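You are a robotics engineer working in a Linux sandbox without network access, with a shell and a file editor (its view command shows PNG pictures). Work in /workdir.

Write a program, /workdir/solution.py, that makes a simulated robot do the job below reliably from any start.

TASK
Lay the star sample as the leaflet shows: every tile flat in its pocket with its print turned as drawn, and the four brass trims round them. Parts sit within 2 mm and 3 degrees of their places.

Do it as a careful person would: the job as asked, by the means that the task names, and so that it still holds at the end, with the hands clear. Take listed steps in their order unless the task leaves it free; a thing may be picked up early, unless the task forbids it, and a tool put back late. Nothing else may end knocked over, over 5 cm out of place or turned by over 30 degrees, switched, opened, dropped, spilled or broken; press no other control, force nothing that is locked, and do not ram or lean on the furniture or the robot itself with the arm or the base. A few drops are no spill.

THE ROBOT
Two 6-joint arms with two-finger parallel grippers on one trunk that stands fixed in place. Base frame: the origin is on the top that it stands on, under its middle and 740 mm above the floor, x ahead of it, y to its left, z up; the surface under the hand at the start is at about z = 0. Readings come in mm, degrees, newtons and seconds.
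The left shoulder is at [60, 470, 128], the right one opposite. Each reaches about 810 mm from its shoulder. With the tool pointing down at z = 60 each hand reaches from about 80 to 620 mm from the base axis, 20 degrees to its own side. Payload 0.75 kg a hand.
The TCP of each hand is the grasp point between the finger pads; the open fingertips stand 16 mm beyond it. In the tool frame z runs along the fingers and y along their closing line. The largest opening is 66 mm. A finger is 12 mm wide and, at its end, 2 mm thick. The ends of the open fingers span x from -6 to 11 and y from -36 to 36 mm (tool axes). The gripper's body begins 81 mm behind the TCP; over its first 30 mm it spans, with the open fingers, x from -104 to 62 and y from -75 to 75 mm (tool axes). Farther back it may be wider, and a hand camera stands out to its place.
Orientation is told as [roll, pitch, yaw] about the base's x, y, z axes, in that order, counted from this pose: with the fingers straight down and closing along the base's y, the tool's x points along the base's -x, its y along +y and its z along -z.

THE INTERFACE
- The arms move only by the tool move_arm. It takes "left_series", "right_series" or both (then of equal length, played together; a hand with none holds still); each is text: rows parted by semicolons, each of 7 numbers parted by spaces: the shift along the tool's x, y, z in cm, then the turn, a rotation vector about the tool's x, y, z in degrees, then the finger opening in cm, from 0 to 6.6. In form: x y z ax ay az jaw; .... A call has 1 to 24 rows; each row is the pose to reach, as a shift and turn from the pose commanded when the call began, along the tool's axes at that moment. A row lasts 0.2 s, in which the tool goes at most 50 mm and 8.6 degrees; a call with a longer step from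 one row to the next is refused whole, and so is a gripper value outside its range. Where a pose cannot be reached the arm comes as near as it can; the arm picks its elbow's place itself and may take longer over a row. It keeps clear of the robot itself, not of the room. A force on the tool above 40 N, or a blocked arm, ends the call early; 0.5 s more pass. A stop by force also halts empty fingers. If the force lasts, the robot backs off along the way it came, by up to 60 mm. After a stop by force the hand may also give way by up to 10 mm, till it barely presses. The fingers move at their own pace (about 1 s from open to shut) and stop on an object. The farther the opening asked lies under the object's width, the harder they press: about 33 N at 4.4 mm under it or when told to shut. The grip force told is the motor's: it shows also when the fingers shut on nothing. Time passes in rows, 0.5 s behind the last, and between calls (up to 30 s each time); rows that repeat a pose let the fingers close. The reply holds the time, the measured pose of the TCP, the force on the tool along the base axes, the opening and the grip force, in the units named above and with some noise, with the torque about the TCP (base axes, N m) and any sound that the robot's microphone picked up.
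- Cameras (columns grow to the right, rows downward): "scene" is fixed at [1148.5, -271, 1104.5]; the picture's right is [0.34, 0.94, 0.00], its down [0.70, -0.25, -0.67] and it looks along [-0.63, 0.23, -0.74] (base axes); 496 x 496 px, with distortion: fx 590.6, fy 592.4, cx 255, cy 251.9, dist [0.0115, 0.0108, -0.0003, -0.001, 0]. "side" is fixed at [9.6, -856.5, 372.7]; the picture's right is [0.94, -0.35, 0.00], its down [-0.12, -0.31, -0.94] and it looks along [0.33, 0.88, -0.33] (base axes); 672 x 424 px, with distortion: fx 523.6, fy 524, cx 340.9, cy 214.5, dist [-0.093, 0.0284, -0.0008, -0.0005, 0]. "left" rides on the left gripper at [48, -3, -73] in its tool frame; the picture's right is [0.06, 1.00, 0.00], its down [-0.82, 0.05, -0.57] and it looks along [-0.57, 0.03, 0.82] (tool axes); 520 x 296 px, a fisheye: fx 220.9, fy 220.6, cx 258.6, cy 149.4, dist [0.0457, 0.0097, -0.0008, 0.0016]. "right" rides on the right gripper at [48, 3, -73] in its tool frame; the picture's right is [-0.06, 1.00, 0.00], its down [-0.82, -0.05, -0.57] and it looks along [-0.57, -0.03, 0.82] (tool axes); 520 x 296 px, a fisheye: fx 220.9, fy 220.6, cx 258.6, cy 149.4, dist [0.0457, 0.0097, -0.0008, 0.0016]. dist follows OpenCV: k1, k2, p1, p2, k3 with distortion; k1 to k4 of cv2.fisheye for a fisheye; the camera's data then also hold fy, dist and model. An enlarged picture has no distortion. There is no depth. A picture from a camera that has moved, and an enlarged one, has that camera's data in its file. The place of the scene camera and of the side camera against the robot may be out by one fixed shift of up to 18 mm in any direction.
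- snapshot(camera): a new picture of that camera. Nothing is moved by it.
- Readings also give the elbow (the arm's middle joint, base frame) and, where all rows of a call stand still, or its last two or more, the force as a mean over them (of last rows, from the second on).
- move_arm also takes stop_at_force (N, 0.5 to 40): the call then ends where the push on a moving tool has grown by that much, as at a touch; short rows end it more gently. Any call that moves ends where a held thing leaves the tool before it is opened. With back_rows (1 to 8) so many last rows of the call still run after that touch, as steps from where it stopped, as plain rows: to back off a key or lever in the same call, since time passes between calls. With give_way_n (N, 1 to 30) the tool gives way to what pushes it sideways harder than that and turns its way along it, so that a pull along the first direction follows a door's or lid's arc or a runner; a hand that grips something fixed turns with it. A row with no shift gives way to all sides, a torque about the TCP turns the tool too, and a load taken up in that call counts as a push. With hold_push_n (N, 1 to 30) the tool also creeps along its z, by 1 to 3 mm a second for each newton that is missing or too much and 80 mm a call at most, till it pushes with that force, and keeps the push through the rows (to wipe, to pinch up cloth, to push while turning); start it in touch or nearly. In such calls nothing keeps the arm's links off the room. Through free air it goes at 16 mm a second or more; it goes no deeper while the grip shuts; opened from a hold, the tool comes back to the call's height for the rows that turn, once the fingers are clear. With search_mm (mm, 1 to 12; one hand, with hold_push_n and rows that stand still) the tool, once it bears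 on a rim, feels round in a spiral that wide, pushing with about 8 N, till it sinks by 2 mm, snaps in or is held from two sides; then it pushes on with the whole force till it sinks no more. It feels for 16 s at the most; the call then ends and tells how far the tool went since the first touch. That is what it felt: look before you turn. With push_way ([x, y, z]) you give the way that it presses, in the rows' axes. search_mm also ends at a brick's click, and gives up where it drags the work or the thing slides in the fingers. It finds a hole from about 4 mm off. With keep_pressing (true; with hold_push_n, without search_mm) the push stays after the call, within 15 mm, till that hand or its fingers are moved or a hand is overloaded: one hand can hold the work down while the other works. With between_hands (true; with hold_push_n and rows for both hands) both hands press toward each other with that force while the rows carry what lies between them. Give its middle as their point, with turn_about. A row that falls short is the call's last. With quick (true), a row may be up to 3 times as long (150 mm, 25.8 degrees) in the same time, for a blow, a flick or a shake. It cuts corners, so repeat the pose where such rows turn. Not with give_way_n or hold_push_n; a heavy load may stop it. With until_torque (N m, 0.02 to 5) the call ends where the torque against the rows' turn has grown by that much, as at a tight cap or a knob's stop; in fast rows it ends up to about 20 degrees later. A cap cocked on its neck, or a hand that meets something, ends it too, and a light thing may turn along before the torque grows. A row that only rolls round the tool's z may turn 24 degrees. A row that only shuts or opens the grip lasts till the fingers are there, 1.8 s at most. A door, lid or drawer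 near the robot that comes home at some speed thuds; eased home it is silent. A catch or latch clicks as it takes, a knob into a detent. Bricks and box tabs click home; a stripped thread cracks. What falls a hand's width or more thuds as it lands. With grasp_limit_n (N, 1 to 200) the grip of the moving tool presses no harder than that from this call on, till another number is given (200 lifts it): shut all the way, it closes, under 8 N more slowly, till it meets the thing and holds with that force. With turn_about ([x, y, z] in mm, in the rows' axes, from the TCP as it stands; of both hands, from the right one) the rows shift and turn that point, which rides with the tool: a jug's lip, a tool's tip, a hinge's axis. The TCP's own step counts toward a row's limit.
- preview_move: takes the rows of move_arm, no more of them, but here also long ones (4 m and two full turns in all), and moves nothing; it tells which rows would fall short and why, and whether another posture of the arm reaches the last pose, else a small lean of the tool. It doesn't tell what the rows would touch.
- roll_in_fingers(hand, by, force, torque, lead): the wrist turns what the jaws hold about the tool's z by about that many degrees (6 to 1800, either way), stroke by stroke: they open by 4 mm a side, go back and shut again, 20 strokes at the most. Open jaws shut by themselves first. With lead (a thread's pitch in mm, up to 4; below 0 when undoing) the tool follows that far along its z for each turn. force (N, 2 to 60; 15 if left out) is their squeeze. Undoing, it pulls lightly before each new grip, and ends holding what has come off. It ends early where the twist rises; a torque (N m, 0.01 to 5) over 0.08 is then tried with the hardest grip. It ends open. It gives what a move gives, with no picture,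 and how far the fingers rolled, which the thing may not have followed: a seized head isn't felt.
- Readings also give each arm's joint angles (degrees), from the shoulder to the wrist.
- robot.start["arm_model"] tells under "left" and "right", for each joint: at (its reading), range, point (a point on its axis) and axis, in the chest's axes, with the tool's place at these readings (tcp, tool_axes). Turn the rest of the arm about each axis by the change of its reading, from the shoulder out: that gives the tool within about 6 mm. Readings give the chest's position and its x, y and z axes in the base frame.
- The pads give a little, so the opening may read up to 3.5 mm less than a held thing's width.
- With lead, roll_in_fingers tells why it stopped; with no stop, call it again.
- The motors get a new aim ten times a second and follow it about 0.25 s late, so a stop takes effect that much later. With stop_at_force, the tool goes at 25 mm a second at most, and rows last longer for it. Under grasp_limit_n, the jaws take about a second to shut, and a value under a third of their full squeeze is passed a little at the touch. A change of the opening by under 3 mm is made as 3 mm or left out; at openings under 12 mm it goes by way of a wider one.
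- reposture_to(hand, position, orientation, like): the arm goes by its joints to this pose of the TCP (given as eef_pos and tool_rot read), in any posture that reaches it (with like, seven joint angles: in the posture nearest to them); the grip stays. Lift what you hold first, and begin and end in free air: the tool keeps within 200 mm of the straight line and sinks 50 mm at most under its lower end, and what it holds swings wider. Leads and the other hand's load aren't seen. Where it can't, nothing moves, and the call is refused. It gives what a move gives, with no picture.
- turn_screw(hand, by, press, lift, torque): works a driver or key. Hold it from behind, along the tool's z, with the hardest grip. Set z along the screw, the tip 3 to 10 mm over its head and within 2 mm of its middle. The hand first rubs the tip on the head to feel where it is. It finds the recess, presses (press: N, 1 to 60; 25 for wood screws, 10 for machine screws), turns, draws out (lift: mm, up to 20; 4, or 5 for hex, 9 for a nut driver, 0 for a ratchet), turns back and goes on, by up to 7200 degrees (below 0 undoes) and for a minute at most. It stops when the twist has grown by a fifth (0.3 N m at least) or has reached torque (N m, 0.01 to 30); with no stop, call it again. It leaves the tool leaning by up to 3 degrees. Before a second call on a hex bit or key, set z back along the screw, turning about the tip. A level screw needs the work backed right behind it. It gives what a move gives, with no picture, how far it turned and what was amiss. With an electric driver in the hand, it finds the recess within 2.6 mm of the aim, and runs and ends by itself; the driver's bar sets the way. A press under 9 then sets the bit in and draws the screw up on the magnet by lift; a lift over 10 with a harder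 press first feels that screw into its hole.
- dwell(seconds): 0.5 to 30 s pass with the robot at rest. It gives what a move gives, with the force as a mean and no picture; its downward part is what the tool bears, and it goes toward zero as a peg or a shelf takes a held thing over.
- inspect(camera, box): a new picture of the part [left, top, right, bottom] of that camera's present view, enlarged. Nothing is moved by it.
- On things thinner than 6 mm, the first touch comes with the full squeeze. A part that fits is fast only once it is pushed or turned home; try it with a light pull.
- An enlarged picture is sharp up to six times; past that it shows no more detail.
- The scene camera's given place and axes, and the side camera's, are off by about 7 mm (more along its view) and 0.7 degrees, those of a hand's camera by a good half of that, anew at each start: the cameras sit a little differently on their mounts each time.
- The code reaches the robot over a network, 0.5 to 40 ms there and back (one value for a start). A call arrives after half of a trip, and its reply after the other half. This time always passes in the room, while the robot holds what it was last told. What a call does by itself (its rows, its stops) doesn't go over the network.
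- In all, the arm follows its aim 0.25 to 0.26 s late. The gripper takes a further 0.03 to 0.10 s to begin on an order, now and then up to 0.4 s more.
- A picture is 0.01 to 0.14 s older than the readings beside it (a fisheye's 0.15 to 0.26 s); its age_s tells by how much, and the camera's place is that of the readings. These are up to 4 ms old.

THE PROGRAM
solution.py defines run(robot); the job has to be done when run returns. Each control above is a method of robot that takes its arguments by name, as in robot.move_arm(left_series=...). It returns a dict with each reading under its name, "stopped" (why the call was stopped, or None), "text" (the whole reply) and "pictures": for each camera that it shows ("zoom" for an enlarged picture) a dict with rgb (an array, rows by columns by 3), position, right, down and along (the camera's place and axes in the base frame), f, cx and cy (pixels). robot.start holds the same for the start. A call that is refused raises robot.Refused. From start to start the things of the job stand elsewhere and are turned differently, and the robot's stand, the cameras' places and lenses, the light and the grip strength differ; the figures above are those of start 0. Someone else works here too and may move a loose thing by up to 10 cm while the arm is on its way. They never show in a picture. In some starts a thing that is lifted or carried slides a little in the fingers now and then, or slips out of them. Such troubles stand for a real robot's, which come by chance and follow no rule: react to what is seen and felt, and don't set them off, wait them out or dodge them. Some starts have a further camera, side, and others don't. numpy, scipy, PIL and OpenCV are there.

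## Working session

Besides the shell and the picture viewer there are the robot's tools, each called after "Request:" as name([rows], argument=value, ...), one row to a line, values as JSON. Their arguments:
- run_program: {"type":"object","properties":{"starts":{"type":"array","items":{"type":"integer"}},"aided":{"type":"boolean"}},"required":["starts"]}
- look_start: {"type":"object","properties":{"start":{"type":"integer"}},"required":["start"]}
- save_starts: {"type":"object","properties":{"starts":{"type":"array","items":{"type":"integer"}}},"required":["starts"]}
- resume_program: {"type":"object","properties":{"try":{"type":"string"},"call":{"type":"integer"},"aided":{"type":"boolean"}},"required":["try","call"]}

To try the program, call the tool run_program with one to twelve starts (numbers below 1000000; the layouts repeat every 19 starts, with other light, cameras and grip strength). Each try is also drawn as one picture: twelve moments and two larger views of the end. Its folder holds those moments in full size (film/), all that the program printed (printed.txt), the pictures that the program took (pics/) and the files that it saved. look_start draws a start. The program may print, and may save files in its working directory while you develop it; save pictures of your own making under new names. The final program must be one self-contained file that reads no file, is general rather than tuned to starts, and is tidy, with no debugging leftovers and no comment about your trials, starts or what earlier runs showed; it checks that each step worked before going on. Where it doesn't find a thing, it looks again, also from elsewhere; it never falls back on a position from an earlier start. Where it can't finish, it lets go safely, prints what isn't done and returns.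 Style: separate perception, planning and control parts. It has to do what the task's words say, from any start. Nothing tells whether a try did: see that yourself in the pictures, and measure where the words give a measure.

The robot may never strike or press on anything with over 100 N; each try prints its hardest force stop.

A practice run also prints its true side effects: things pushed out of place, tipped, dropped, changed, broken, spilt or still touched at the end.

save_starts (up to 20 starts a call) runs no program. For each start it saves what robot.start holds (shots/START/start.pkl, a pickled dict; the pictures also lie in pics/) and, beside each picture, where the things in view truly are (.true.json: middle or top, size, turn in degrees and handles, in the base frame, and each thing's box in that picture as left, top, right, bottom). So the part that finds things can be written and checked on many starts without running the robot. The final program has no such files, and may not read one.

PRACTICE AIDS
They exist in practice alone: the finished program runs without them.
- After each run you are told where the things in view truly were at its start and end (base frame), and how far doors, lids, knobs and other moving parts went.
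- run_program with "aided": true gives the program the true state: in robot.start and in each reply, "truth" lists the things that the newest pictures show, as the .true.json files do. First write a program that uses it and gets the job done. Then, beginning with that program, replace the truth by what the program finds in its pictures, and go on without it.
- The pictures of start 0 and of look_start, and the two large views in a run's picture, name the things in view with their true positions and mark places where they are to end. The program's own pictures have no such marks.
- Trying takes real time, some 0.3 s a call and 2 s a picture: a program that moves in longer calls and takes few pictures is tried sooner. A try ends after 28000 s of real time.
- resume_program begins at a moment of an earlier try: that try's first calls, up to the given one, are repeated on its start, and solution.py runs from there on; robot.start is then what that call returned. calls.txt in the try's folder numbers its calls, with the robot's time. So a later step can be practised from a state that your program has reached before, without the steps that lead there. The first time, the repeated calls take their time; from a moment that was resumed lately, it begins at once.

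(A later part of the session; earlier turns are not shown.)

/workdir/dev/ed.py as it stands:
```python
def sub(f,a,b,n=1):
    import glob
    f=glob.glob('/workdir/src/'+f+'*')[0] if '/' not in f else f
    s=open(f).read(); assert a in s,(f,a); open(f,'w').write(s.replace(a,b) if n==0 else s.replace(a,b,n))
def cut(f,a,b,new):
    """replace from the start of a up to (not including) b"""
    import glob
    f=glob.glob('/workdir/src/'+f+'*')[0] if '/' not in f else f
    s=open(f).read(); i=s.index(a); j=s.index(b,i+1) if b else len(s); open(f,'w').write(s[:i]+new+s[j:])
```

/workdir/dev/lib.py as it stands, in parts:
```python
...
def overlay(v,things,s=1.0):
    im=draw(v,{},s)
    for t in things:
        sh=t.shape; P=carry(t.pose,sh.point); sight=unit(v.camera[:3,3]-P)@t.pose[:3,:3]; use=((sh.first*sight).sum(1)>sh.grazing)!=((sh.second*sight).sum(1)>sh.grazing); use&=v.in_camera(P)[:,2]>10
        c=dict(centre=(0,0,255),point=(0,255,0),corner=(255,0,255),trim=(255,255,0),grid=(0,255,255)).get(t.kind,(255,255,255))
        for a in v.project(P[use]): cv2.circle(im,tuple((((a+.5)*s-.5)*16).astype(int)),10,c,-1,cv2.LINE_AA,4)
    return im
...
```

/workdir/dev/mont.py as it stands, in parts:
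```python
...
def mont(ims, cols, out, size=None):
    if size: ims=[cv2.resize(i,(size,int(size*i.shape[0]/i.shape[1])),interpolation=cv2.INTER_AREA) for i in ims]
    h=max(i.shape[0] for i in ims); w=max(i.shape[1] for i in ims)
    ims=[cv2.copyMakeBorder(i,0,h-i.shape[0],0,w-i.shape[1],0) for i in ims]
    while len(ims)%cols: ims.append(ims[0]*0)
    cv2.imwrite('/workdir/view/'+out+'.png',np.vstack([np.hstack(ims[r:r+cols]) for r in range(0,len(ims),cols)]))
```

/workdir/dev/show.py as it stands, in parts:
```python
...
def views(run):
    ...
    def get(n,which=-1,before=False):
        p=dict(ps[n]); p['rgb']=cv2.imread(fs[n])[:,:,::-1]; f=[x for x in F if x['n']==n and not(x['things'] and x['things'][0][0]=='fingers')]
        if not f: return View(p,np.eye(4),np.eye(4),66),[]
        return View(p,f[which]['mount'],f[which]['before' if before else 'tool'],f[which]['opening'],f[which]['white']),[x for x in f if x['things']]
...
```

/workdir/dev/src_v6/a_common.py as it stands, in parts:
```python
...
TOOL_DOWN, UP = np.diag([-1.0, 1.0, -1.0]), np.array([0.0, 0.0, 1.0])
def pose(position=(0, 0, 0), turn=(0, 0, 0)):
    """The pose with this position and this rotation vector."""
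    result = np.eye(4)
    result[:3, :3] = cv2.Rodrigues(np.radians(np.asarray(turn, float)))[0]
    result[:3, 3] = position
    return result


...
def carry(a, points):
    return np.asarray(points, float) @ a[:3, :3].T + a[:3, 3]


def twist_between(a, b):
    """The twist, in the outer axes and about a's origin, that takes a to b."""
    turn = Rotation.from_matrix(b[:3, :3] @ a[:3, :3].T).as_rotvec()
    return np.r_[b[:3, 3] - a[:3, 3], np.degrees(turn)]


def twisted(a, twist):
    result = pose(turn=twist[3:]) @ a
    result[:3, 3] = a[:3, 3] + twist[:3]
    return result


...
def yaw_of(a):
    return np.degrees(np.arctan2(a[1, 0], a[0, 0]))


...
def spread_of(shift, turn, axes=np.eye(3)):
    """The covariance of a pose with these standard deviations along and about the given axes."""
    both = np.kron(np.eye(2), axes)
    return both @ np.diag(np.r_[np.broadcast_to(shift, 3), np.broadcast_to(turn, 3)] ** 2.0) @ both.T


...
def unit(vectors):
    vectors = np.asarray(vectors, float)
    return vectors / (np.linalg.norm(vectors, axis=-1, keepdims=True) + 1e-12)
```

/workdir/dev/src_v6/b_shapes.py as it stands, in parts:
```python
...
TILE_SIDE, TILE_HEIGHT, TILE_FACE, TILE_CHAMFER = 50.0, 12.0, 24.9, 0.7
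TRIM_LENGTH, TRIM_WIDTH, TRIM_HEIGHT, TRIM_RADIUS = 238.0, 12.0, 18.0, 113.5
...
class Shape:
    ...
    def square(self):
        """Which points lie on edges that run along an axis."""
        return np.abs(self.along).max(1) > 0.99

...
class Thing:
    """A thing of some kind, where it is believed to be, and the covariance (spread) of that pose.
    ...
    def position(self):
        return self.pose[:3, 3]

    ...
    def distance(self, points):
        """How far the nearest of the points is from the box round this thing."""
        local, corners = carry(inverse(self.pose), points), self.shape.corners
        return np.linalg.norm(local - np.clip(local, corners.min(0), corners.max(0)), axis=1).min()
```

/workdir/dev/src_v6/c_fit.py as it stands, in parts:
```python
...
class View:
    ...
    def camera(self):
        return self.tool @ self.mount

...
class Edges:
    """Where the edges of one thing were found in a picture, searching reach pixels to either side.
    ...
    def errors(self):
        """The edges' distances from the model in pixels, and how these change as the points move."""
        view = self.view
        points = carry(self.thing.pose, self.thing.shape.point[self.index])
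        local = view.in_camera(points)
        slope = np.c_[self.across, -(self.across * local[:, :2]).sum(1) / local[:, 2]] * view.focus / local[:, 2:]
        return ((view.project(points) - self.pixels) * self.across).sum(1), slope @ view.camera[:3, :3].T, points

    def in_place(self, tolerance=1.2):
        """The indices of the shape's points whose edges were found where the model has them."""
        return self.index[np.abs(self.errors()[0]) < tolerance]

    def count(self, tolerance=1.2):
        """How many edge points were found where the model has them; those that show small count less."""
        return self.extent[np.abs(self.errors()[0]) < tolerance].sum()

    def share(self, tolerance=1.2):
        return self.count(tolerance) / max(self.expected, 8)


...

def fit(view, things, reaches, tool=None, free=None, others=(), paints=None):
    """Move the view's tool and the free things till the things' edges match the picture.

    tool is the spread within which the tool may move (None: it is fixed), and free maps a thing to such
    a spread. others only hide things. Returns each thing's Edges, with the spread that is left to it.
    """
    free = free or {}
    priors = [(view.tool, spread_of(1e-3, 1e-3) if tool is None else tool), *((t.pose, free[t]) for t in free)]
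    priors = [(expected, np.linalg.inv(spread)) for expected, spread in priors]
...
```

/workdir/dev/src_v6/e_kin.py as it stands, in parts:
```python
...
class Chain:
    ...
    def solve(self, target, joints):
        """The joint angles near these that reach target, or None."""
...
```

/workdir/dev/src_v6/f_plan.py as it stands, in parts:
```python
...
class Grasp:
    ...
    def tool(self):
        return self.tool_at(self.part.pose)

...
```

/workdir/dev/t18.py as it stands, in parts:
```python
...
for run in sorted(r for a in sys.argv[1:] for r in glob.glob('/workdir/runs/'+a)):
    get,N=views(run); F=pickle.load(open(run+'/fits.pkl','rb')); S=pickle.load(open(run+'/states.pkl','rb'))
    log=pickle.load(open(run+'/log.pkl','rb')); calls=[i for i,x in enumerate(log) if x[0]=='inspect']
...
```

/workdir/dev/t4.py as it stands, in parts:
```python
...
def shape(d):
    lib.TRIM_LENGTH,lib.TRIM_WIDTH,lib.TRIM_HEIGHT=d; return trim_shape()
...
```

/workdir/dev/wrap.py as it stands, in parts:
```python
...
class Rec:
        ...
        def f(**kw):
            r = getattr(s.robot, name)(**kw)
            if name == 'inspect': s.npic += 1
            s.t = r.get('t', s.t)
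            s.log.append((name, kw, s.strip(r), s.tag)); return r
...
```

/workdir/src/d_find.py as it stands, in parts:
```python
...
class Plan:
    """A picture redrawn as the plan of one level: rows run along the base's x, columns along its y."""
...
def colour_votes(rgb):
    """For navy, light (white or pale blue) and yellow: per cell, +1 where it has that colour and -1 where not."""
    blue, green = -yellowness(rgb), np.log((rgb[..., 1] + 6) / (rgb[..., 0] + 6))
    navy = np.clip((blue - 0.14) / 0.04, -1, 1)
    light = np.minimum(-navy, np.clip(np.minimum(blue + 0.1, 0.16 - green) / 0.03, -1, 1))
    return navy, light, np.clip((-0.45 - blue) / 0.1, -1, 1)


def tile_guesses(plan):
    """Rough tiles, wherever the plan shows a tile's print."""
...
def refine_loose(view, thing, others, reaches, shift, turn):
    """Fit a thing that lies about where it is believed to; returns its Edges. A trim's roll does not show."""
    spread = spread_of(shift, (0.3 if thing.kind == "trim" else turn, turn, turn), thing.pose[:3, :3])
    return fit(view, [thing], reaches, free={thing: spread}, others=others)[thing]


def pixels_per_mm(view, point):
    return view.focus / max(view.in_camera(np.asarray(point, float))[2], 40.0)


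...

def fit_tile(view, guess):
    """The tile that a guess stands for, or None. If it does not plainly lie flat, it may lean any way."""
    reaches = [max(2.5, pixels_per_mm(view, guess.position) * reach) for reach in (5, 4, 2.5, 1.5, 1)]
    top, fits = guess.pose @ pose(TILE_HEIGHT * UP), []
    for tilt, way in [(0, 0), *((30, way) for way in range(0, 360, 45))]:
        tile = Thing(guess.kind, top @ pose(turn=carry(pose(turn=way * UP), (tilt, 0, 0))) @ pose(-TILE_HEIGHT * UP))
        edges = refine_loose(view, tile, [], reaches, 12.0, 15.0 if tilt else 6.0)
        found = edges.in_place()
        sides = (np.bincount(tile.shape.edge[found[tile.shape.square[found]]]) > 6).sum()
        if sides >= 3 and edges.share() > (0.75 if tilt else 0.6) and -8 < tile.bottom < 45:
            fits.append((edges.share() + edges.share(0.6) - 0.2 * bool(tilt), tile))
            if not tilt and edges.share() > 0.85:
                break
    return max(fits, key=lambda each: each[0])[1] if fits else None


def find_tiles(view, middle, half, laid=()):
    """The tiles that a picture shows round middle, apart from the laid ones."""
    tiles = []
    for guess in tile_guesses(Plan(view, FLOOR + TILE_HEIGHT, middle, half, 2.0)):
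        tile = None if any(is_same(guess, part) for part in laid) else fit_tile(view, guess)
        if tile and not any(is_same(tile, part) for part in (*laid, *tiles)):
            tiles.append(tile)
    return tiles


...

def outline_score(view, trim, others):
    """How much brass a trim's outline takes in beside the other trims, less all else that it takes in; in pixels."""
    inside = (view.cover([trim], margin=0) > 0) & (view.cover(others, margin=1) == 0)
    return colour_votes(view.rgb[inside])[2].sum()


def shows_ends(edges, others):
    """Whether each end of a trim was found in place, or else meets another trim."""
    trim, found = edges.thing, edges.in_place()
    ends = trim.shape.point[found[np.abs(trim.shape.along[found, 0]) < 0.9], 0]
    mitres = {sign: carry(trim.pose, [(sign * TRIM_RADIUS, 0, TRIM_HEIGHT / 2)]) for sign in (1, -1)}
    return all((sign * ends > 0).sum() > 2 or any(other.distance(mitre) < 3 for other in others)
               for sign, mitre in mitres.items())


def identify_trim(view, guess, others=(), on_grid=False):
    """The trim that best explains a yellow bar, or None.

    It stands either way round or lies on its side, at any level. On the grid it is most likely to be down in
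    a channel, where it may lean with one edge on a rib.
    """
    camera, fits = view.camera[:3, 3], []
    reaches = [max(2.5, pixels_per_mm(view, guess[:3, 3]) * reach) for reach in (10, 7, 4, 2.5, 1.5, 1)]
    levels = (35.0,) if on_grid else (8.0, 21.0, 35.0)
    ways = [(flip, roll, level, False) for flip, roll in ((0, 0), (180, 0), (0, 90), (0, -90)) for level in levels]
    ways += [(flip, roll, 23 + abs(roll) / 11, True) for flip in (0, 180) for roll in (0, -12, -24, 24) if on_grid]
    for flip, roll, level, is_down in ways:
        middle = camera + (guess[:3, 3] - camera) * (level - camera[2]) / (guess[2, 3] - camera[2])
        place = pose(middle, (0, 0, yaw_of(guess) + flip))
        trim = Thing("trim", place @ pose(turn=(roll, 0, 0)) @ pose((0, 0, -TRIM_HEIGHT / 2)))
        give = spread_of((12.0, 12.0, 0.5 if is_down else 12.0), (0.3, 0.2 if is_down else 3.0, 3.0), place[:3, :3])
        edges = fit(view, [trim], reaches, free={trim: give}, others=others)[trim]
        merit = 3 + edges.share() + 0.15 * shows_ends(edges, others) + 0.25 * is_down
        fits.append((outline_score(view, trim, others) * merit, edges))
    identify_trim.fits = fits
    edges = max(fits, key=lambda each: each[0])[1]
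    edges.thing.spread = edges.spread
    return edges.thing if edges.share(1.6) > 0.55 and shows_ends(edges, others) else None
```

```bash
cd /workdir/dev; timeout 560 python3 t18.py '028_start39' '028_start40' '024_*' | cut -c1-250; cat > t25.py <<'E'
from show import *
ims=[]
for a in sys.argv[1:]:
    run,n=a.split(':'); get,N=views(run); v,f=get(int(n)); g=[y for y in f if y['things'][0][0]=='grid']; v.tool=g[-1]['tool'] if g else f[0]['before']
    T=find_tiles(v,carry(v.camera,(0,-100,240)),240); ims.append(overlay(v,T,1.3))
mont(ims,min(len(ims),3),'a')
E
python3 t25.py 025_start27:181 027_start34:74; grep -E "p1(79|8[0-3]) " ../runs/025_start27/dbg.txt | cut -c1-200
```

```text
024_start11 10 8 8 1.3 1.0 s new [('point', [219.0, -199.0, 22.0], 27)] old [('point', [217.0, -200.0, 20.0], 1)]
028_start39 107 4 3 1.2 0.9 s new [('corner', [374.0, -187.0, 20.0], 29)] old []
028_start39 160 1 0 0.9 0.8 s new [('corner', [302.0, -125.0, 19.0], 39)] old []
028_start39 165 2 1 0.9 0.8 s new [('corner', [306.0, -128.0, 20.0], 38)] old []
028_start39 166 2 1 1.1 0.8 s new [('corner', [306.0, -127.0, 21.0], 39)] old []
028_start39 169 2 2 1.0 0.8 s new [('corner', [306.0, -127.0, 19.0], 40)] old [('corner', [307.0, -131.0, 18.0], 5)]
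028_start39 171 2 1 1.0 0.8 s new [('corner', [304.0, -125.0, 20.0], 37)] old []
028_start39 182 1 0 1.0 0.8 s new [('corner', [304.0, -124.0, 20.0], 40)] old []
028_start39 183 2 1 0.9 0.8 s new [('corner', [304.0, -127.0, 20.0], 40)] old []
028_start39 187 1 0 0.9 0.8 s new [('corner', [307.0, -128.0, 20.0], 38)] old []
028_start39 188 1 0 1.1 0.8 s new [('corner', [305.0, -126.0, 21.0], 39)] old []
028_start39 191 1 1 1.0 0.8 s new [('corner', [307.0, -128.0, 19.0], 40)] old [('corner', [308.0, -132.0, 18.0], 5)]
028_start39 193 1 0 1.0 0.8 s new [('corner', [303.0, -124.0, 20.0], 40)] old []
028_start39 194 2 1 0.9 0.8 s new [('corner', [304.0, -128.0, 20.0], 39)] old []
028_start39 198 1 0 0.9 0.8 s new [('corner', [307.0, -128.0, 19.0], 38)] old []
028_start39 199 1 0 1.0 0.8 s new [('corner', [305.0, -127.0, 21.0], 39)] old []
028_start39 202 1 1 1.0 0.8 s new [('corner', [306.0, -127.0, 19.0], 40)] old [('corner', [307.0, -131.0, 18.0], 5)]
028_start39 204 1 0 1.0 0.8 s new [('corner', [302.0, -125.0, 20.0], 39)] old []
028_start39 205 2 1 0.9 0.8 s new [('corner', [304.0, -126.0, 20.0], 40)] old []
028_start39 209 1 0 0.9 0.8 s new [('corner', [307.0, -128.0, 20.0], 38)] old []
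028_start39 210 1 0 0.9 0.8 s new [('corner', [305.0, -127.0, 21.0], 39)] old []
028_start39 213 1 1 1.0 0.8 s new [('corner', [307.0, -127.0, 19.0], 39)] old [('corner', [307.0, -131.0, 18.0], 5)]
028_start39 215 1 0 1.1 0.8 s new [('corner', [303.0, -124.0, 20.0], 40)] old []
028_start39 216 2 1 0.9 0.8 s new [('corner', [304.0, -127.0, 20.0], 39)] old []
028_start39 220 1 0 0.8 0.8 s new [('corner', [306.0, -128.0, 20.0], 38)] old []
028_start39 221 1 0 1.0 0.8 s new [('corner', [305.0, -127.0, 21.0], 39)] old []
028_start39 224 2 2 0.9 0.7 s new [('corner', [306.0, -127.0, 19.0], 39)] old [('corner', [307.0, -131.0, 18.0], 5)]
028_start39 226 1 0 0.9 0.7 s new [('corner', [304.0, -123.0, 19.0], 40)] old []
028_start39 227 2 1 0.9 0.7 s new [('corner', [304.0, -126.0, 20.0], 40)] old []
028_start39 231 1 0 0.9 0.7 s new [('corner', [307.0, -128.0, 20.0], 38)] old []
028_start39 232 1 0 0.9 0.8 s new [('corner', [304.0, -127.0, 21.0], 40)] old []
028_start39 235 1 1 1.0 0.8 s new [('corner', [306.0, -127.0, 19.0], 40)] old [('corner', [307.0, -131.0, 18.0], 5)]
028_start39 237 1 0 1.0 0.8 s new [('corner', [303.0, -124.0, 20.0], 40)] old []
028_start39 238 2 1 0.9 0.8 s new [('corner', [305.0, -126.0, 20.0], 39)] old []
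028_start39 242 1 0 0.9 0.8 s new [('corner', [307.0, -128.0, 20.0], 38)] old []
028_start39 243 1 0 0.9 0.7 s new [('corner', [306.0, -124.0, 21.0], 40)] old []
028_start39 246 2 2 1.0 0.8 s new [('corner', [307.0, -127.0, 19.0], 39)] old [('corner', [307.0, -131.0, 18.0], 5)]
028_start39 248 1 0 1.0 0.8 s new [('corner', [303.0, -124.0, 20.0], 39)] old []
028_start39 249 2 1 0.9 0.8 s new [('corner', [305.0, -126.0, 20.0], 40)] old []
028_start39 253 1 0 0.9 0.8 s new [('corner', [307.0, -128.0, 19.0], 38)] old []
028_start39 254 1 0 1.0 0.8 s new [('corner', [305.0, -127.0, 21.0], 39)] old []
028_start39 257 1 1 1.0 0.8 s new [('corner', [306.0, -127.0, 19.0], 40)] old [('corner', [307.0, -131.0, 18.0], 5)]
028_start39 261 2 1 0.9 0.8 s new [('corner', [308.0, -126.0, 21.0], 39)] old []
028_start39 277 1 0 0.9 0.7 s new [('corner', [307.0, -128.0, 20.0], 38)] old []
028_start39 278 1 0 0.9 0.7 s new [('corner', [305.0, -127.0, 21.0], 39)] old []
028_start39 281 1 1 0.9 0.8 s new [('corner', [307.0, -127.0, 19.0], 40)] old [('corner', [307.0, -131.0, 20.0], 1)]
028_start39 283 1 0 0.9 0.8 s new [('corner', [303.0, -124.0, 20.0], 40)] old []
028_start39 284 1 0 0.9 0.7 s new [('corner', [304.0, -127.0, 20.0], 40)] old []
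028_start39 288 1 0 0.8 0.7 s new [('corner', [307.0, -128.0, 20.0], 38)] old []
028_start39 289 1 0 1.0 0.7 s new [('corner', [305.0, -127.0, 21.0], 39)] old []
028_start39 292 1 1 0.8 0.7 s new [('corner', [306.0, -127.0, 19.0], 39)] old [('corner', [307.0, -131.0, 18.0], 5)]
028_start39 294 1 0 0.8 0.7 s new [('corner', [303.0, -125.0, 20.0], 39)] old []
028_start39 295 1 0 0.9 0.7 s new [('corner', [304.0, -127.0, 20.0], 39)] old []
028_start39 299 1 0 0.8 0.7 s new [('corner', [307.0, -128.0, 20.0], 38)] old []
028_start39 300 1 0 0.8 0.7 s new [('corner', [304.0, -126.0, 21.0], 39)] old []
028_start39 303 1 1 0.8 0.7 s new [('corner', [306.0, -127.0, 19.0], 40)] old [('corner', [307.0, -131.0, 18.0], 5)]
028_start39 305 1 0 0.9 0.7 s new [('corner', [303.0, -124.0, 20.0], 40)] old []
028_start39 306 1 0 0.9 0.7 s new [('corner', [304.0, -126.0, 20.0], 40)] old []
028_start39 310 1 0 0.8 0.7 s new [('corner', [307.0, -129.0, 20.0], 38)] old []
028_start39 311 1 0 1.0 0.7 s new [('corner', [305.0, -127.0, 21.0], 39)] old []
028_start39 314 1 1 0.9 0.8 s new [('corner', [306.0, -127.0, 19.0], 39)] old [('corner', [307.0, -131.0, 18.0], 5)]
028_start39 316 1 0 0.9 0.8 s new [('corner', [303.0, -124.0, 20.0], 40)] old []
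028_start39 317 1 0 0.9 0.8 s new [('corner', [305.0, -126.0, 20.0], 40)] old []
028_start39 321 1 0 0.9 0.8 s new [('corner', [307.0, -128.0, 20.0], 38)] old []
028_start39 322 1 0 1.0 0.8 s new [('corner', [306.0, -126.0, 21.0], 39)] old []
028_start39 325 1 1 0.8 0.7 s new [('corner', [306.0, -127.0, 19.0], 40)] old [('corner', [307.0, -131.0, 18.0], 5)]
028_start39 327 1 0 0.8 0.7 s new [('corner', [303.0, -124.0, 20.0], 40)] old []
028_start39 328 1 0 0.9 0.7 s new [('corner', [304.0, -127.0, 20.0], 39)] old []
028_start39 332 1 0 0.8 0.7 s new [('corner', [306.0, -128.0, 20.0], 38)] old []
028_start39 333 1 0 0.8 0.7 s new [('corner', [305.0, -126.0, 21.0], 39)] old []
028_start39 336 1 1 0.9 0.8 s new [('corner', [306.0, -126.0, 19.0], 40)] old [('corner', [307.0, -130.0, 18.0], 5)]
028_start39 338 1 0 1.0 0.8 s new [('corner', [303.0, -124.0, 20.0], 40)] old []
028_start39 339 1 0 0.9 0.8 s new [('corner', [304.0, -127.0, 20.0], 40)] old []
028_start39 343 1 0 0.9 0.8 s new [('corner', [307.0, -128.0, 20.0], 38)] old []
028_start39 344 1 0 0.9 0.8 s new [('corner', [304.0, -126.0, 21.0], 40)] old []
028_start39 347 1 1 0.9 0.7 s new [('corner', [308.0, -127.0, 19.0], 39)] old [('corner', [308.0, -132.0, 20.0], 1)]
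028_start39 349 1 0 0.9 0.8 s new [('corner', [302.0, -125.0, 20.0], 39)] old []
028_start39 350 1 0 1.0 0.8 s new [('corner', [305.0, -126.0, 20.0], 40)] old []
028_start39 354 1 0 0.9 0.7 s new [('corner', [307.0, -128.0, 20.0], 38)] old []
028_start39 355 1 0 1.0 0.8 s new [('corner', [306.0, -127.0, 21.0], 39)] old []
028_start39 358 1 1 1.0 0.9 s new [('corner', [308.0, -127.0, 19.0], 40)] old [('corner', [309.0, -131.0, 18.0], 5)]
[425 p179 t585]       miss [-0.27  0.32 -0.21  0.65 -0.16 -0.28] held 0.91 seen [ 0.24 -0.01 -0.16 -0.   -0.69  0.31] -> [ 0.18  0.03 -0.03 -0.16] grid 0.85 [-0.13  0.14  0.    0.03]
[428 p180 t588]    misfit [0.39 0.22] [-0.28  0.24 -0.17  1.08 -0.    0.12] grid 0.86 [-0.06 -0.02 -0.13  0.01]
[431 p181 t595]    study [ 336.   -331.53] 7259/0.90/1/0 7048/0.97/1/0 6294/0.83/0/-0 6228/0.79/0/0 5931/0.75/0/-0 5672/0.68/0/0 (array([ 336.58, -332.7 ,   20.35]), np.float64(179.2), array([-0.,  0.
[433 p182 t598]    study [ 447.   -385.53] 7359/0.99/1/-0 7327/0.99/1/-0 6492/0.80/0/0 6271/0.65/0/0 6071/0.75/0/-0 5880/0.66/0/-0 (array([ 448.32, -384.32,   21.61]), np.float64(1.4), array([ 0., -0.
[436 p183 t608]    study [342.   353.47] 6556/1.00/1/0 6454/0.85/1/0 5725/0.80/0/-0 5690/0.78/0/-0 5518/0.58/0/-0 5414/0.70/0/-0 (array([342.42, 351.51,  19.91]), np.float64(-0.5), array([-0.,  0.,  1
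```

View /workdir/view/a.png

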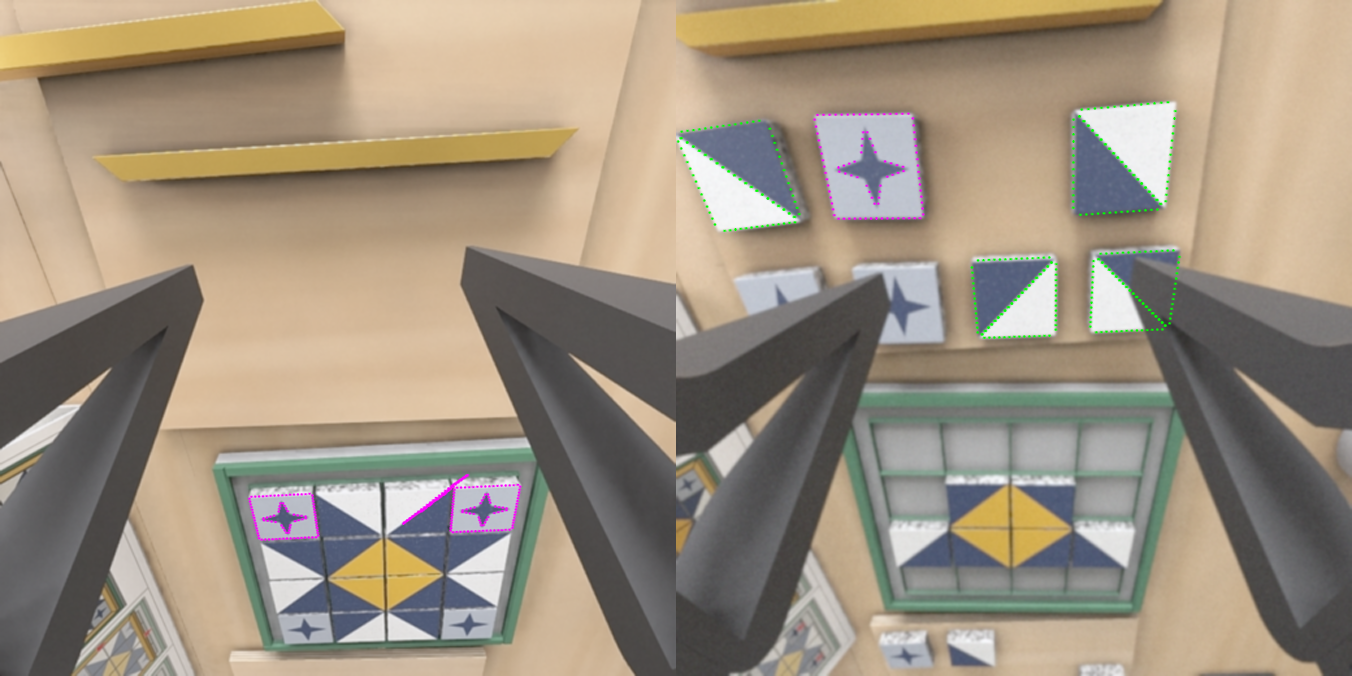

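```bash
cd /workdir/dev; python3 t25.py 024_start11:10 028_start39:107; cat > t26.py <<'E'
from show import *
for run,n,p in (('024_start11',10,(219,-199)),('028_start39',107,(374,-187))):
    get,N=views(run); view,f=get(n); g=[y for y in f if y['things'][0][0]=='grid']; view.tool=g[-1]['tool'] if g else f[0]['before']
    for guess in tile_guesses(Plan(view,26,carry(view.camera,(0,-100,240)),240,2.0)):
        if np.linalg.norm(guess.position[:2]-p)<20:
            print(run,guess.kind,guess.position,yaw_of(guess.pose),view.camera[:3,3])
            reaches = [max(2.5, pixels_per_mm(view, guess.position) * reach) for reach in (5, 4, 2.5, 1.5, 1)]; top= guess.pose @ pose(TILE_HEIGHT * UP)
            for tilt, way in [(0, 0), *((30, way) for way in range(0, 360, 45))]:
                tile = Thing(guess.kind, top @ pose(turn=carry(pose(turn=way * UP), (tilt, 0, 0))) @ pose(-TILE_HEIGHT * UP))
                e = refine_loose(view, tile, [], reaches, 12.0, 15.0 if tilt else 6.0); found=e.in_place()
                print('  ',tilt,way,'%.2f %.2f'%(e.share(),e.share(.6)),(np.bincount(tile.shape.edge[found[tile.shape.square[found]]]) > 6).sum(),tile.middle,tile.pose[:3,2],e.expected)
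E
python3 t26.py
```

```text
024_start11 point [ 217.9  -200.35   14.  ] -30.00000000000003 [ 170.26 -236.5   319.98]
   0 0 0.83 0.83 3 [ 217.4  -200.33   20.31] [-0.01 -0.02  1.  ] 98
   30 0 0.95 0.92 4 [ 218.5 -198.7   22.3] [-0.24 -0.39  0.89] 98
   30 45 0.88 0.77 3 [ 217.1  -198.2    23.18] [-0.04 -0.45  0.89] 98
   30 90 0.77 0.68 2 [ 214.52 -198.08   20.78] [ 0.39 -0.14  0.91] 98
   30 135 0.74 0.67 3 [ 214.61 -202.17   25.47] [0.32 0.12 0.94] 98
   30 180 0.67 0.60 2 [ 215.62 -203.02   21.2 ] [0.29 0.29 0.91] 98
   30 225 0.80 0.71 2 [ 217.38 -201.81   24.02] [-0.16  0.34  0.93] 98
   30 270 0.78 0.72 2 [ 218.18 -199.69   23.52] [-0.33  0.18  0.93] 98
   30 315 0.90 0.79 3 [ 220.06 -199.41   20.05] [-0.45 -0.17  0.88] 98
028_start39 corner [ 376.07 -185.86   14.  ] 0.0 [ 439.13 -260.9   241.35]
   0 0 0.65 0.62 2 [ 375.06 -186.69   18.67] [0. 0. 1.] 50
   30 0 0.60 0.45 1 [ 375.46 -182.96   19.28] [-0.   -0.5   0.87] 51
   30 45 0.78 0.57 3 [ 374.18 -187.03   20.46] [ 0.34 -0.33  0.88] 51
   30 90 0.59 0.36 1 [ 373.92 -186.83   21.67] [0.41 0.   0.91] 50
   30 135 0.68 0.51 1 [ 374.38 -188.21   22.9 ] [0.33 0.24 0.91] 50
   30 180 0.65 0.47 1 [ 376.69 -190.81   26.82] [0.08 0.25 0.96] 49
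   30 225 0.63 0.47 2 [ 377.7  -190.33   26.51] [-0.17  0.1   0.98] 49
   30 270 0.45 0.33 1 [ 380.09 -189.08   25.78] [-0.42 -0.1   0.9 ] 51
   30 315 0.44 0.38 2 [ 380.2  -187.88   25.15] [-0.31 -0.29  0.9 ] 55
```

View /workdir/view/a.png

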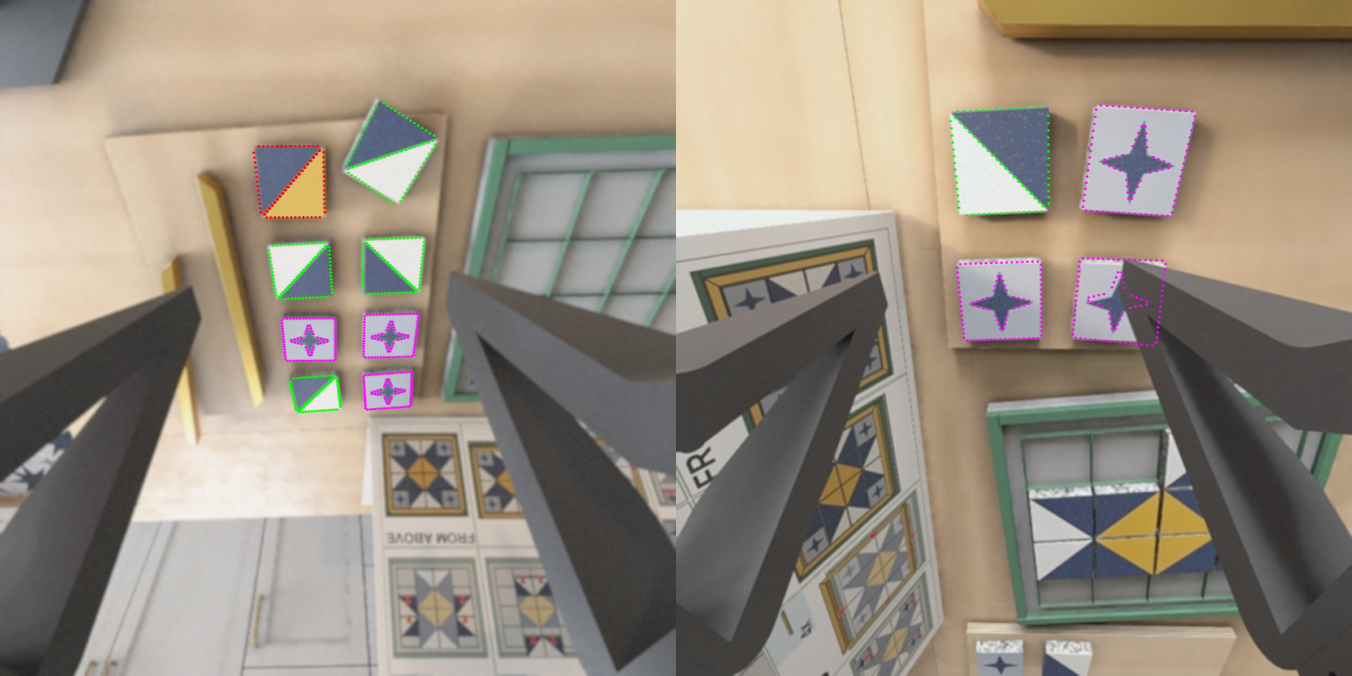

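```bash
cd /workdir/dev; python3 - <<'E'
from ed import *
cut('d_','def fit_tile(','def find_tiles(','''def fit_tile(view, guess):
    """The tile that a guess stands for, or None. If it does not plainly lie flat, it may lean any way."""
    reaches = [max(2.5, pixels_per_mm(view, guess.position) * reach) for reach in (5, 4, 2.5, 1.5, 1)]
    top, fits = guess.pose @ pose(TILE_HEIGHT * UP), []
    for tilt, way in [(0, 0), *((30, way) for way in range(0, 360, 45))]:
        tile = Thing(guess.kind, top @ pose(turn=carry(pose(turn=way * UP), (tilt, 0, 0))) @ pose(-TILE_HEIGHT * UP))
        edges = refine_loose(view, tile, [], reaches, 12.0, 15.0 if tilt else 6.0)
        found, facing = edges.in_place(), unit(view.camera[:3, 3] - tile.position) @ tile.pose[:3, 2]
        sides = (np.bincount(tile.shape.edge[found[tile.shape.square[found]]]) > 6).sum()
        if sides >= 3 and (edges.count() > 75 and facing > 0.5 if tilt else edges.share() > 0.6):
            fits.append((edges.share() + edges.share(0.6) - 0.2 * bool(tilt), tile))
            if not tilt and edges.share() > 0.78:
                break
    return max(fits, key=lambda each: each[0])[1] if fits else None


''')
E
sed -i 's/    get,N=views(run); F=/    if not os.path.exists(run+"\/states.pkl"): continue\n    get,N=views(run); F=/' t18.py
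(timeout 560 python3 t18.py '028_*' > /tmp/a.txt 2>&1 &  timeout 560 python3 t18.py '027_*' '025_*' '024_*' > /tmp/b.txt 2>&1; wait); grep -c start39 /tmp/a.txt; grep start39 /tmp/a.txt | head -8;  cat /tmp/a.txt /tmp/b.txt | grep -v start39 | cut -c1-260
```

```text
78
028_start39 160 1 0 0.9 0.7 s new [('corner', [302.0, -125.0, 19.0], 39)] old []
028_start39 165 2 1 0.9 0.7 s new [('corner', [306.0, -128.0, 20.0], 38)] old []
028_start39 166 2 1 1.0 0.7 s new [('corner', [306.0, -127.0, 21.0], 39)] old []
028_start39 169 2 2 1.0 0.8 s new [('corner', [306.0, -127.0, 19.0], 40)] old [('corner', [307.0, -131.0, 18.0], 5)]
028_start39 182 1 0 1.0 0.7 s new [('corner', [304.0, -124.0, 20.0], 40)] old []
028_start39 183 2 1 0.9 0.7 s new [('corner', [304.0, -127.0, 20.0], 40)] old []
028_start39 187 1 0 0.8 0.7 s new [('corner', [307.0, -128.0, 20.0], 38)] old []
028_start39 188 1 0 1.0 0.7 s new [('corner', [305.0, -126.0, 21.0], 39)] old []
028_start28 9 8 7 0.9 0.9 s new [('centre', [462.0, 336.0, 20.0], 1)] old []
028_start30 14 5 4 0.9 0.7 s new [('point', [304.0, -194.0, 20.0], 1)] old []
028_start30 114 4 3 0.8 0.8 s new [('corner', [377.0, -272.0, 20.0], 0)] old []
027_start34 74 5 4 1.2 0.8 s new [('point', [244.0, -139.0, 18.0], 1)] old []
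```

```bash
cd /workdir/dev; python3 - <<'E'
from ed import *
# fit with an earlier view
cut('c_','def fit(view, things',None,'''def find_edges(view, things, others, reach, paints=None):
    """The Edges of each of the things; the others only hide them."""
    found, cover = {}, view.cover([*things, *others])
    for thing in things:
        rest = [each for each in (*things, *others) if each is not thing]
        found[thing] = Edges(view, thing, view.cover(rest, 2) if thing.kind == "trim" else cover, reach, paints)
    return found


def fit(view, things, reaches, tool=None, free=None, others=(), paints=None, also=()):
    """Move the view's tool and the free things till the things' edges match the picture, and also these fixed views.

    tool is the spread within which the tool may move (None: it is fixed), and free maps a thing to such
    a spread. Returns each thing's Edges in the view, with the spread that is left to it.
    """
    free = free or {}
    priors = [(view.tool, spread_of(1e-3, 1e-3) if tool is None else tool), *((t.pose, free[t]) for t in free)]
    priors = [(expected, np.linalg.inv(spread)) for expected, spread in priors]
    slot, size = {thing: 6 * (k + 1) for k, thing in enumerate(free)}, 6 * len(priors)
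    for reach in reaches:
        found, *more = (find_edges(each, things, others, reach, paints) for each in (view, *also))
        for scale in np.array([0.6, 0.3, 0.15, 0.15]) * reach:
            matrix, pull = np.zeros((size, size)), np.zeros(size)
            for k, (now, (expected, spring)) in enumerate(zip([view.tool, *(t.pose for t in free)], priors)):
                matrix[6 * k:6 * k + 6, 6 * k:6 * k + 6] = spring
                pull[6 * k:6 * k + 6] = spring @ twist_between(now, expected)
            for thing, edges in (item for each in (found, *more) for item in each.items()):
                error, slope, points = edges.errors()
                rows = np.zeros((len(error), size))
                if edges.view is view:
                    rows[:, :6] = -np.c_[slope, np.radians(np.cross(points - view.tool[:3, 3], slope))]
                if thing in slot:
                    rows[:, slot[thing]:slot[thing] + 6] = np.c_[slope, np.radians(np.cross(points - thing.position, slope))]
                weight = edges.weight / (1 + (error / max(scale, 0.5)) ** 2) ** 2 / max(scale, 1.0) ** 2
                matrix += rows.T @ (rows * weight[:, None])
                pull -= rows.T @ (weight * error)
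            step = np.linalg.solve(matrix, pull)
            view.tool = twisted(view.tool, step[:6])
            for thing, k in slot.items():
                thing.pose = twisted(thing.pose, step[k:k + 6])
                found[thing].spread = np.linalg.inv(matrix[k:k + 6, k:k + 6])
    return found


''')
cut('d_','def outline_score(','def shows_ends','''def outline_score(view, trim, others):
    """How much brass a trim's outline takes in beside the other trims, less all else that cannot hide it; in pixels."""
    inside = (view.cover([trim], margin=0) > 0) & (view.cover([each for each in others if each.kind == "trim"], 1) == 0)
    votes = colour_votes(view.rgb[inside])[2]
    return votes[(votes > 0) | (view.cover(others, margin=0)[inside] < trim.bottom + 3)].sum()


''')
sub('d_','any(other.distance(mitre) < 3 for other in others)','any(other.kind == "trim" and other.distance(mitre) < 3 for other in others)')
cut('d_','def identify_trim(',None,'''def identify_trim(straight, slanted, guess, others):
    """The trim that best explains a yellow bar in a view from straight above and a slanted one, or None.

    It may have rolled to any angle and lie at any level, but not inside the other things.
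    """
    camera, fits = straight.camera[:3, 3], []
    reaches = [max(2.5, pixels_per_mm(straight, guess[:3, 3]) * reach) for reach in (10, 7, 4, 2.5, 1.5, 1)]
    for roll, level in itertools.product(range(0, 360, 30), (14.0, 30.0)):
        place = pose(camera + (guess[:3, 3] - camera) * (level - camera[2]) / (guess[2, 3] - camera[2]), yaw_of(guess) * UP)
        trim, view = Thing("trim", place @ pose(turn=(roll, 0, 0)) @ pose(-TRIM_HEIGHT / 2 * UP)), copy.copy(slanted)
        give = spread_of(12.0, (6.0 if roll % 90 else 0.3, 3.0, 3.0), place[:3, :3])
        edges = fit(view, [trim], reaches, spread_of(1.5, 0.3), {trim: give}, others, also=[straight])[trim]
        trim.spread, both = edges.spread, [find_edges(straight, [trim], others, 2.5)[trim], edges]
        score = sum(outline_score(each.view, trim, others) * (1 + each.share() + 0.15 * shows_ends(each, others)) for each in both)
        core = carry(trim.pose, np.linspace((-105, 0, 9), (105, 0, 9), 15))
        fits.append((score * (0.9 if roll % 90 else 1) * (0.5 if any(other.distance(core) < 3 for other in others) else 1), both))
    identify_trim.fits = fits
    edges = max(fits, key=lambda each: each[0])[1][0]
    trim = edges.thing
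    if trim.pose[2, 2] < 0:
        trim.pose = trim.pose @ pose(TRIM_HEIGHT * UP, (0, 180, 0))
    return trim if edges.share(1.6) > 0.55 and shows_ends(edges, others) else None


''')
E
grep -n "shows_ends" ../src/*.py; python3 t6.py 2>&1 | tail -20; cat t6.py | head -30
```

```text
../src/d_find.py:170:    if edges.share(1.6) < 0.6 or not (shows_ends(edges, others) if part.kind == "trim" else shows_print(view, part)):
../src/d_find.py:203:def shows_ends(edges, others):
../src/d_find.py:225:        score = sum(outline_score(each.view, trim, others) * (1 + each.share() + 0.15 * shows_ends(each, others)) for each in both)
../src/d_find.py:233:    return trim if edges.share(1.6) > 0.55 and shows_ends(edges, others) else None
../src/h_bench.py:184:                dbg('   study', place[:2, 3], ' '.join('%.0f/%.2f/%d/%.0f' % (s / 4, e.share(), shows_ends(e, known), np.degrees(np.arctan2(e.thing.pose[2, 1], e.thing.pose[2, 2]))) for s, e in sorted(identify_trim.fits, key=lambda x: -x[0])[:6]), seen and (seen.middle, round(yaw_of(seen.pose), 1), seen.pose[2, :3]))
[[318. 317. 307. 316. 335. 317. 308. 310. 311. 326. 320. 347. 340. 254. 319. 320. 339. 269. 334.]
 [ 17.  12.   6.  15. -40.  14.  50.   9.   5.  56.   2.   6.   7.  59.   1.  61. -33. -42.  26.]
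 [  0.   6.  -1.   6.   0.   7.   2.  -5.   1.   7.  -1.  -2.  -6.  -7.  -2.  -3.   0.   1.   1.]]
270 | 0 | r 0.3 cam [  0. -58. 218.] +1 | l 2.3 cam [  0. -58. 218.] +1 | l 0.8 cam [  0. -58. 218.] +1 | l 0.0 cam [  0. -58. 218.] +1
317 | 0 | l 0.9 cam [  0. -58. 218.] -1 | r 0.3 cam [ -0. -58. 218.] -1 | r 0.5 cam [  0. -58. 218.] -1 | l 0.9 cam [  0. -58. 218.] +1
350 | 0 | l 0.7 cam [  0. -58. 218.] -1 | r 0.9 cam [ -0. -58. 218.] -1 | r 0.4 cam [  0. -58. 218.] -1 | l 1.4 cam [  0. -58. 218.] +1
350 | 60 | l 0.8 cam [  0. -58. 218.] +1 | l 1.4 cam [  0. -58. 218.] +1 | l 0.3 cam [  0. -58. 218.] +1 | l 0.0 cam [  0. -58. 218.] +1
380 | 0 | l 0.7 cam [  0. -58. 218.] -1 | r 0.7 cam [ -0. -58. 218.] -1 | r 0.9 cam [  0. -58. 218.] -1 | l 4.4 cam [  0. -58. 218.] +1
400 | 0 | l 1.3 cam [  0. -58. 218.] -1 | r 1.8 cam [ -0. -58. 218.] -1 | r 0.5 cam [  0. -58. 218.] -1 | r 5.0 cam [  0. -58. 218.] +1
from lib import *
class R: pass
r=R(); r.start=pickle.load(open('/workdir/shots/1/start.pkl','rb'))
job=Job(r); b=job.bench
G=[json.load(open(f'/workdir/shots/{K}/pics/000_scene.true.json'))['things'][0] for K in range(19)]
print(np.array([(*g['centre'][:2],wrapped(g['yaw'],90)) for g in G]).T.round())
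for gx,gy in ((270,0),(317,0),(350,0),(350,60),(380,0),(400,0)):
    grid=pose((gx,gy,0),(0,0,5)); out=[]
    for s in b.slots:
        if s.kind=='trim':
            P=grid@s.pose; c=overhead(b.arms,P,side=-1,aside=-60.)
            out.append(c and '%s %.1f cam %s %+d'%(c[0].side[0],strain(*c),carry(inverse(P),carry(c[1],CAMERA_PLACE)).round(),np.sign(c[1][:3,0]@P[:3,1])))
    print(gx,gy,*out,sep=' | ')
```

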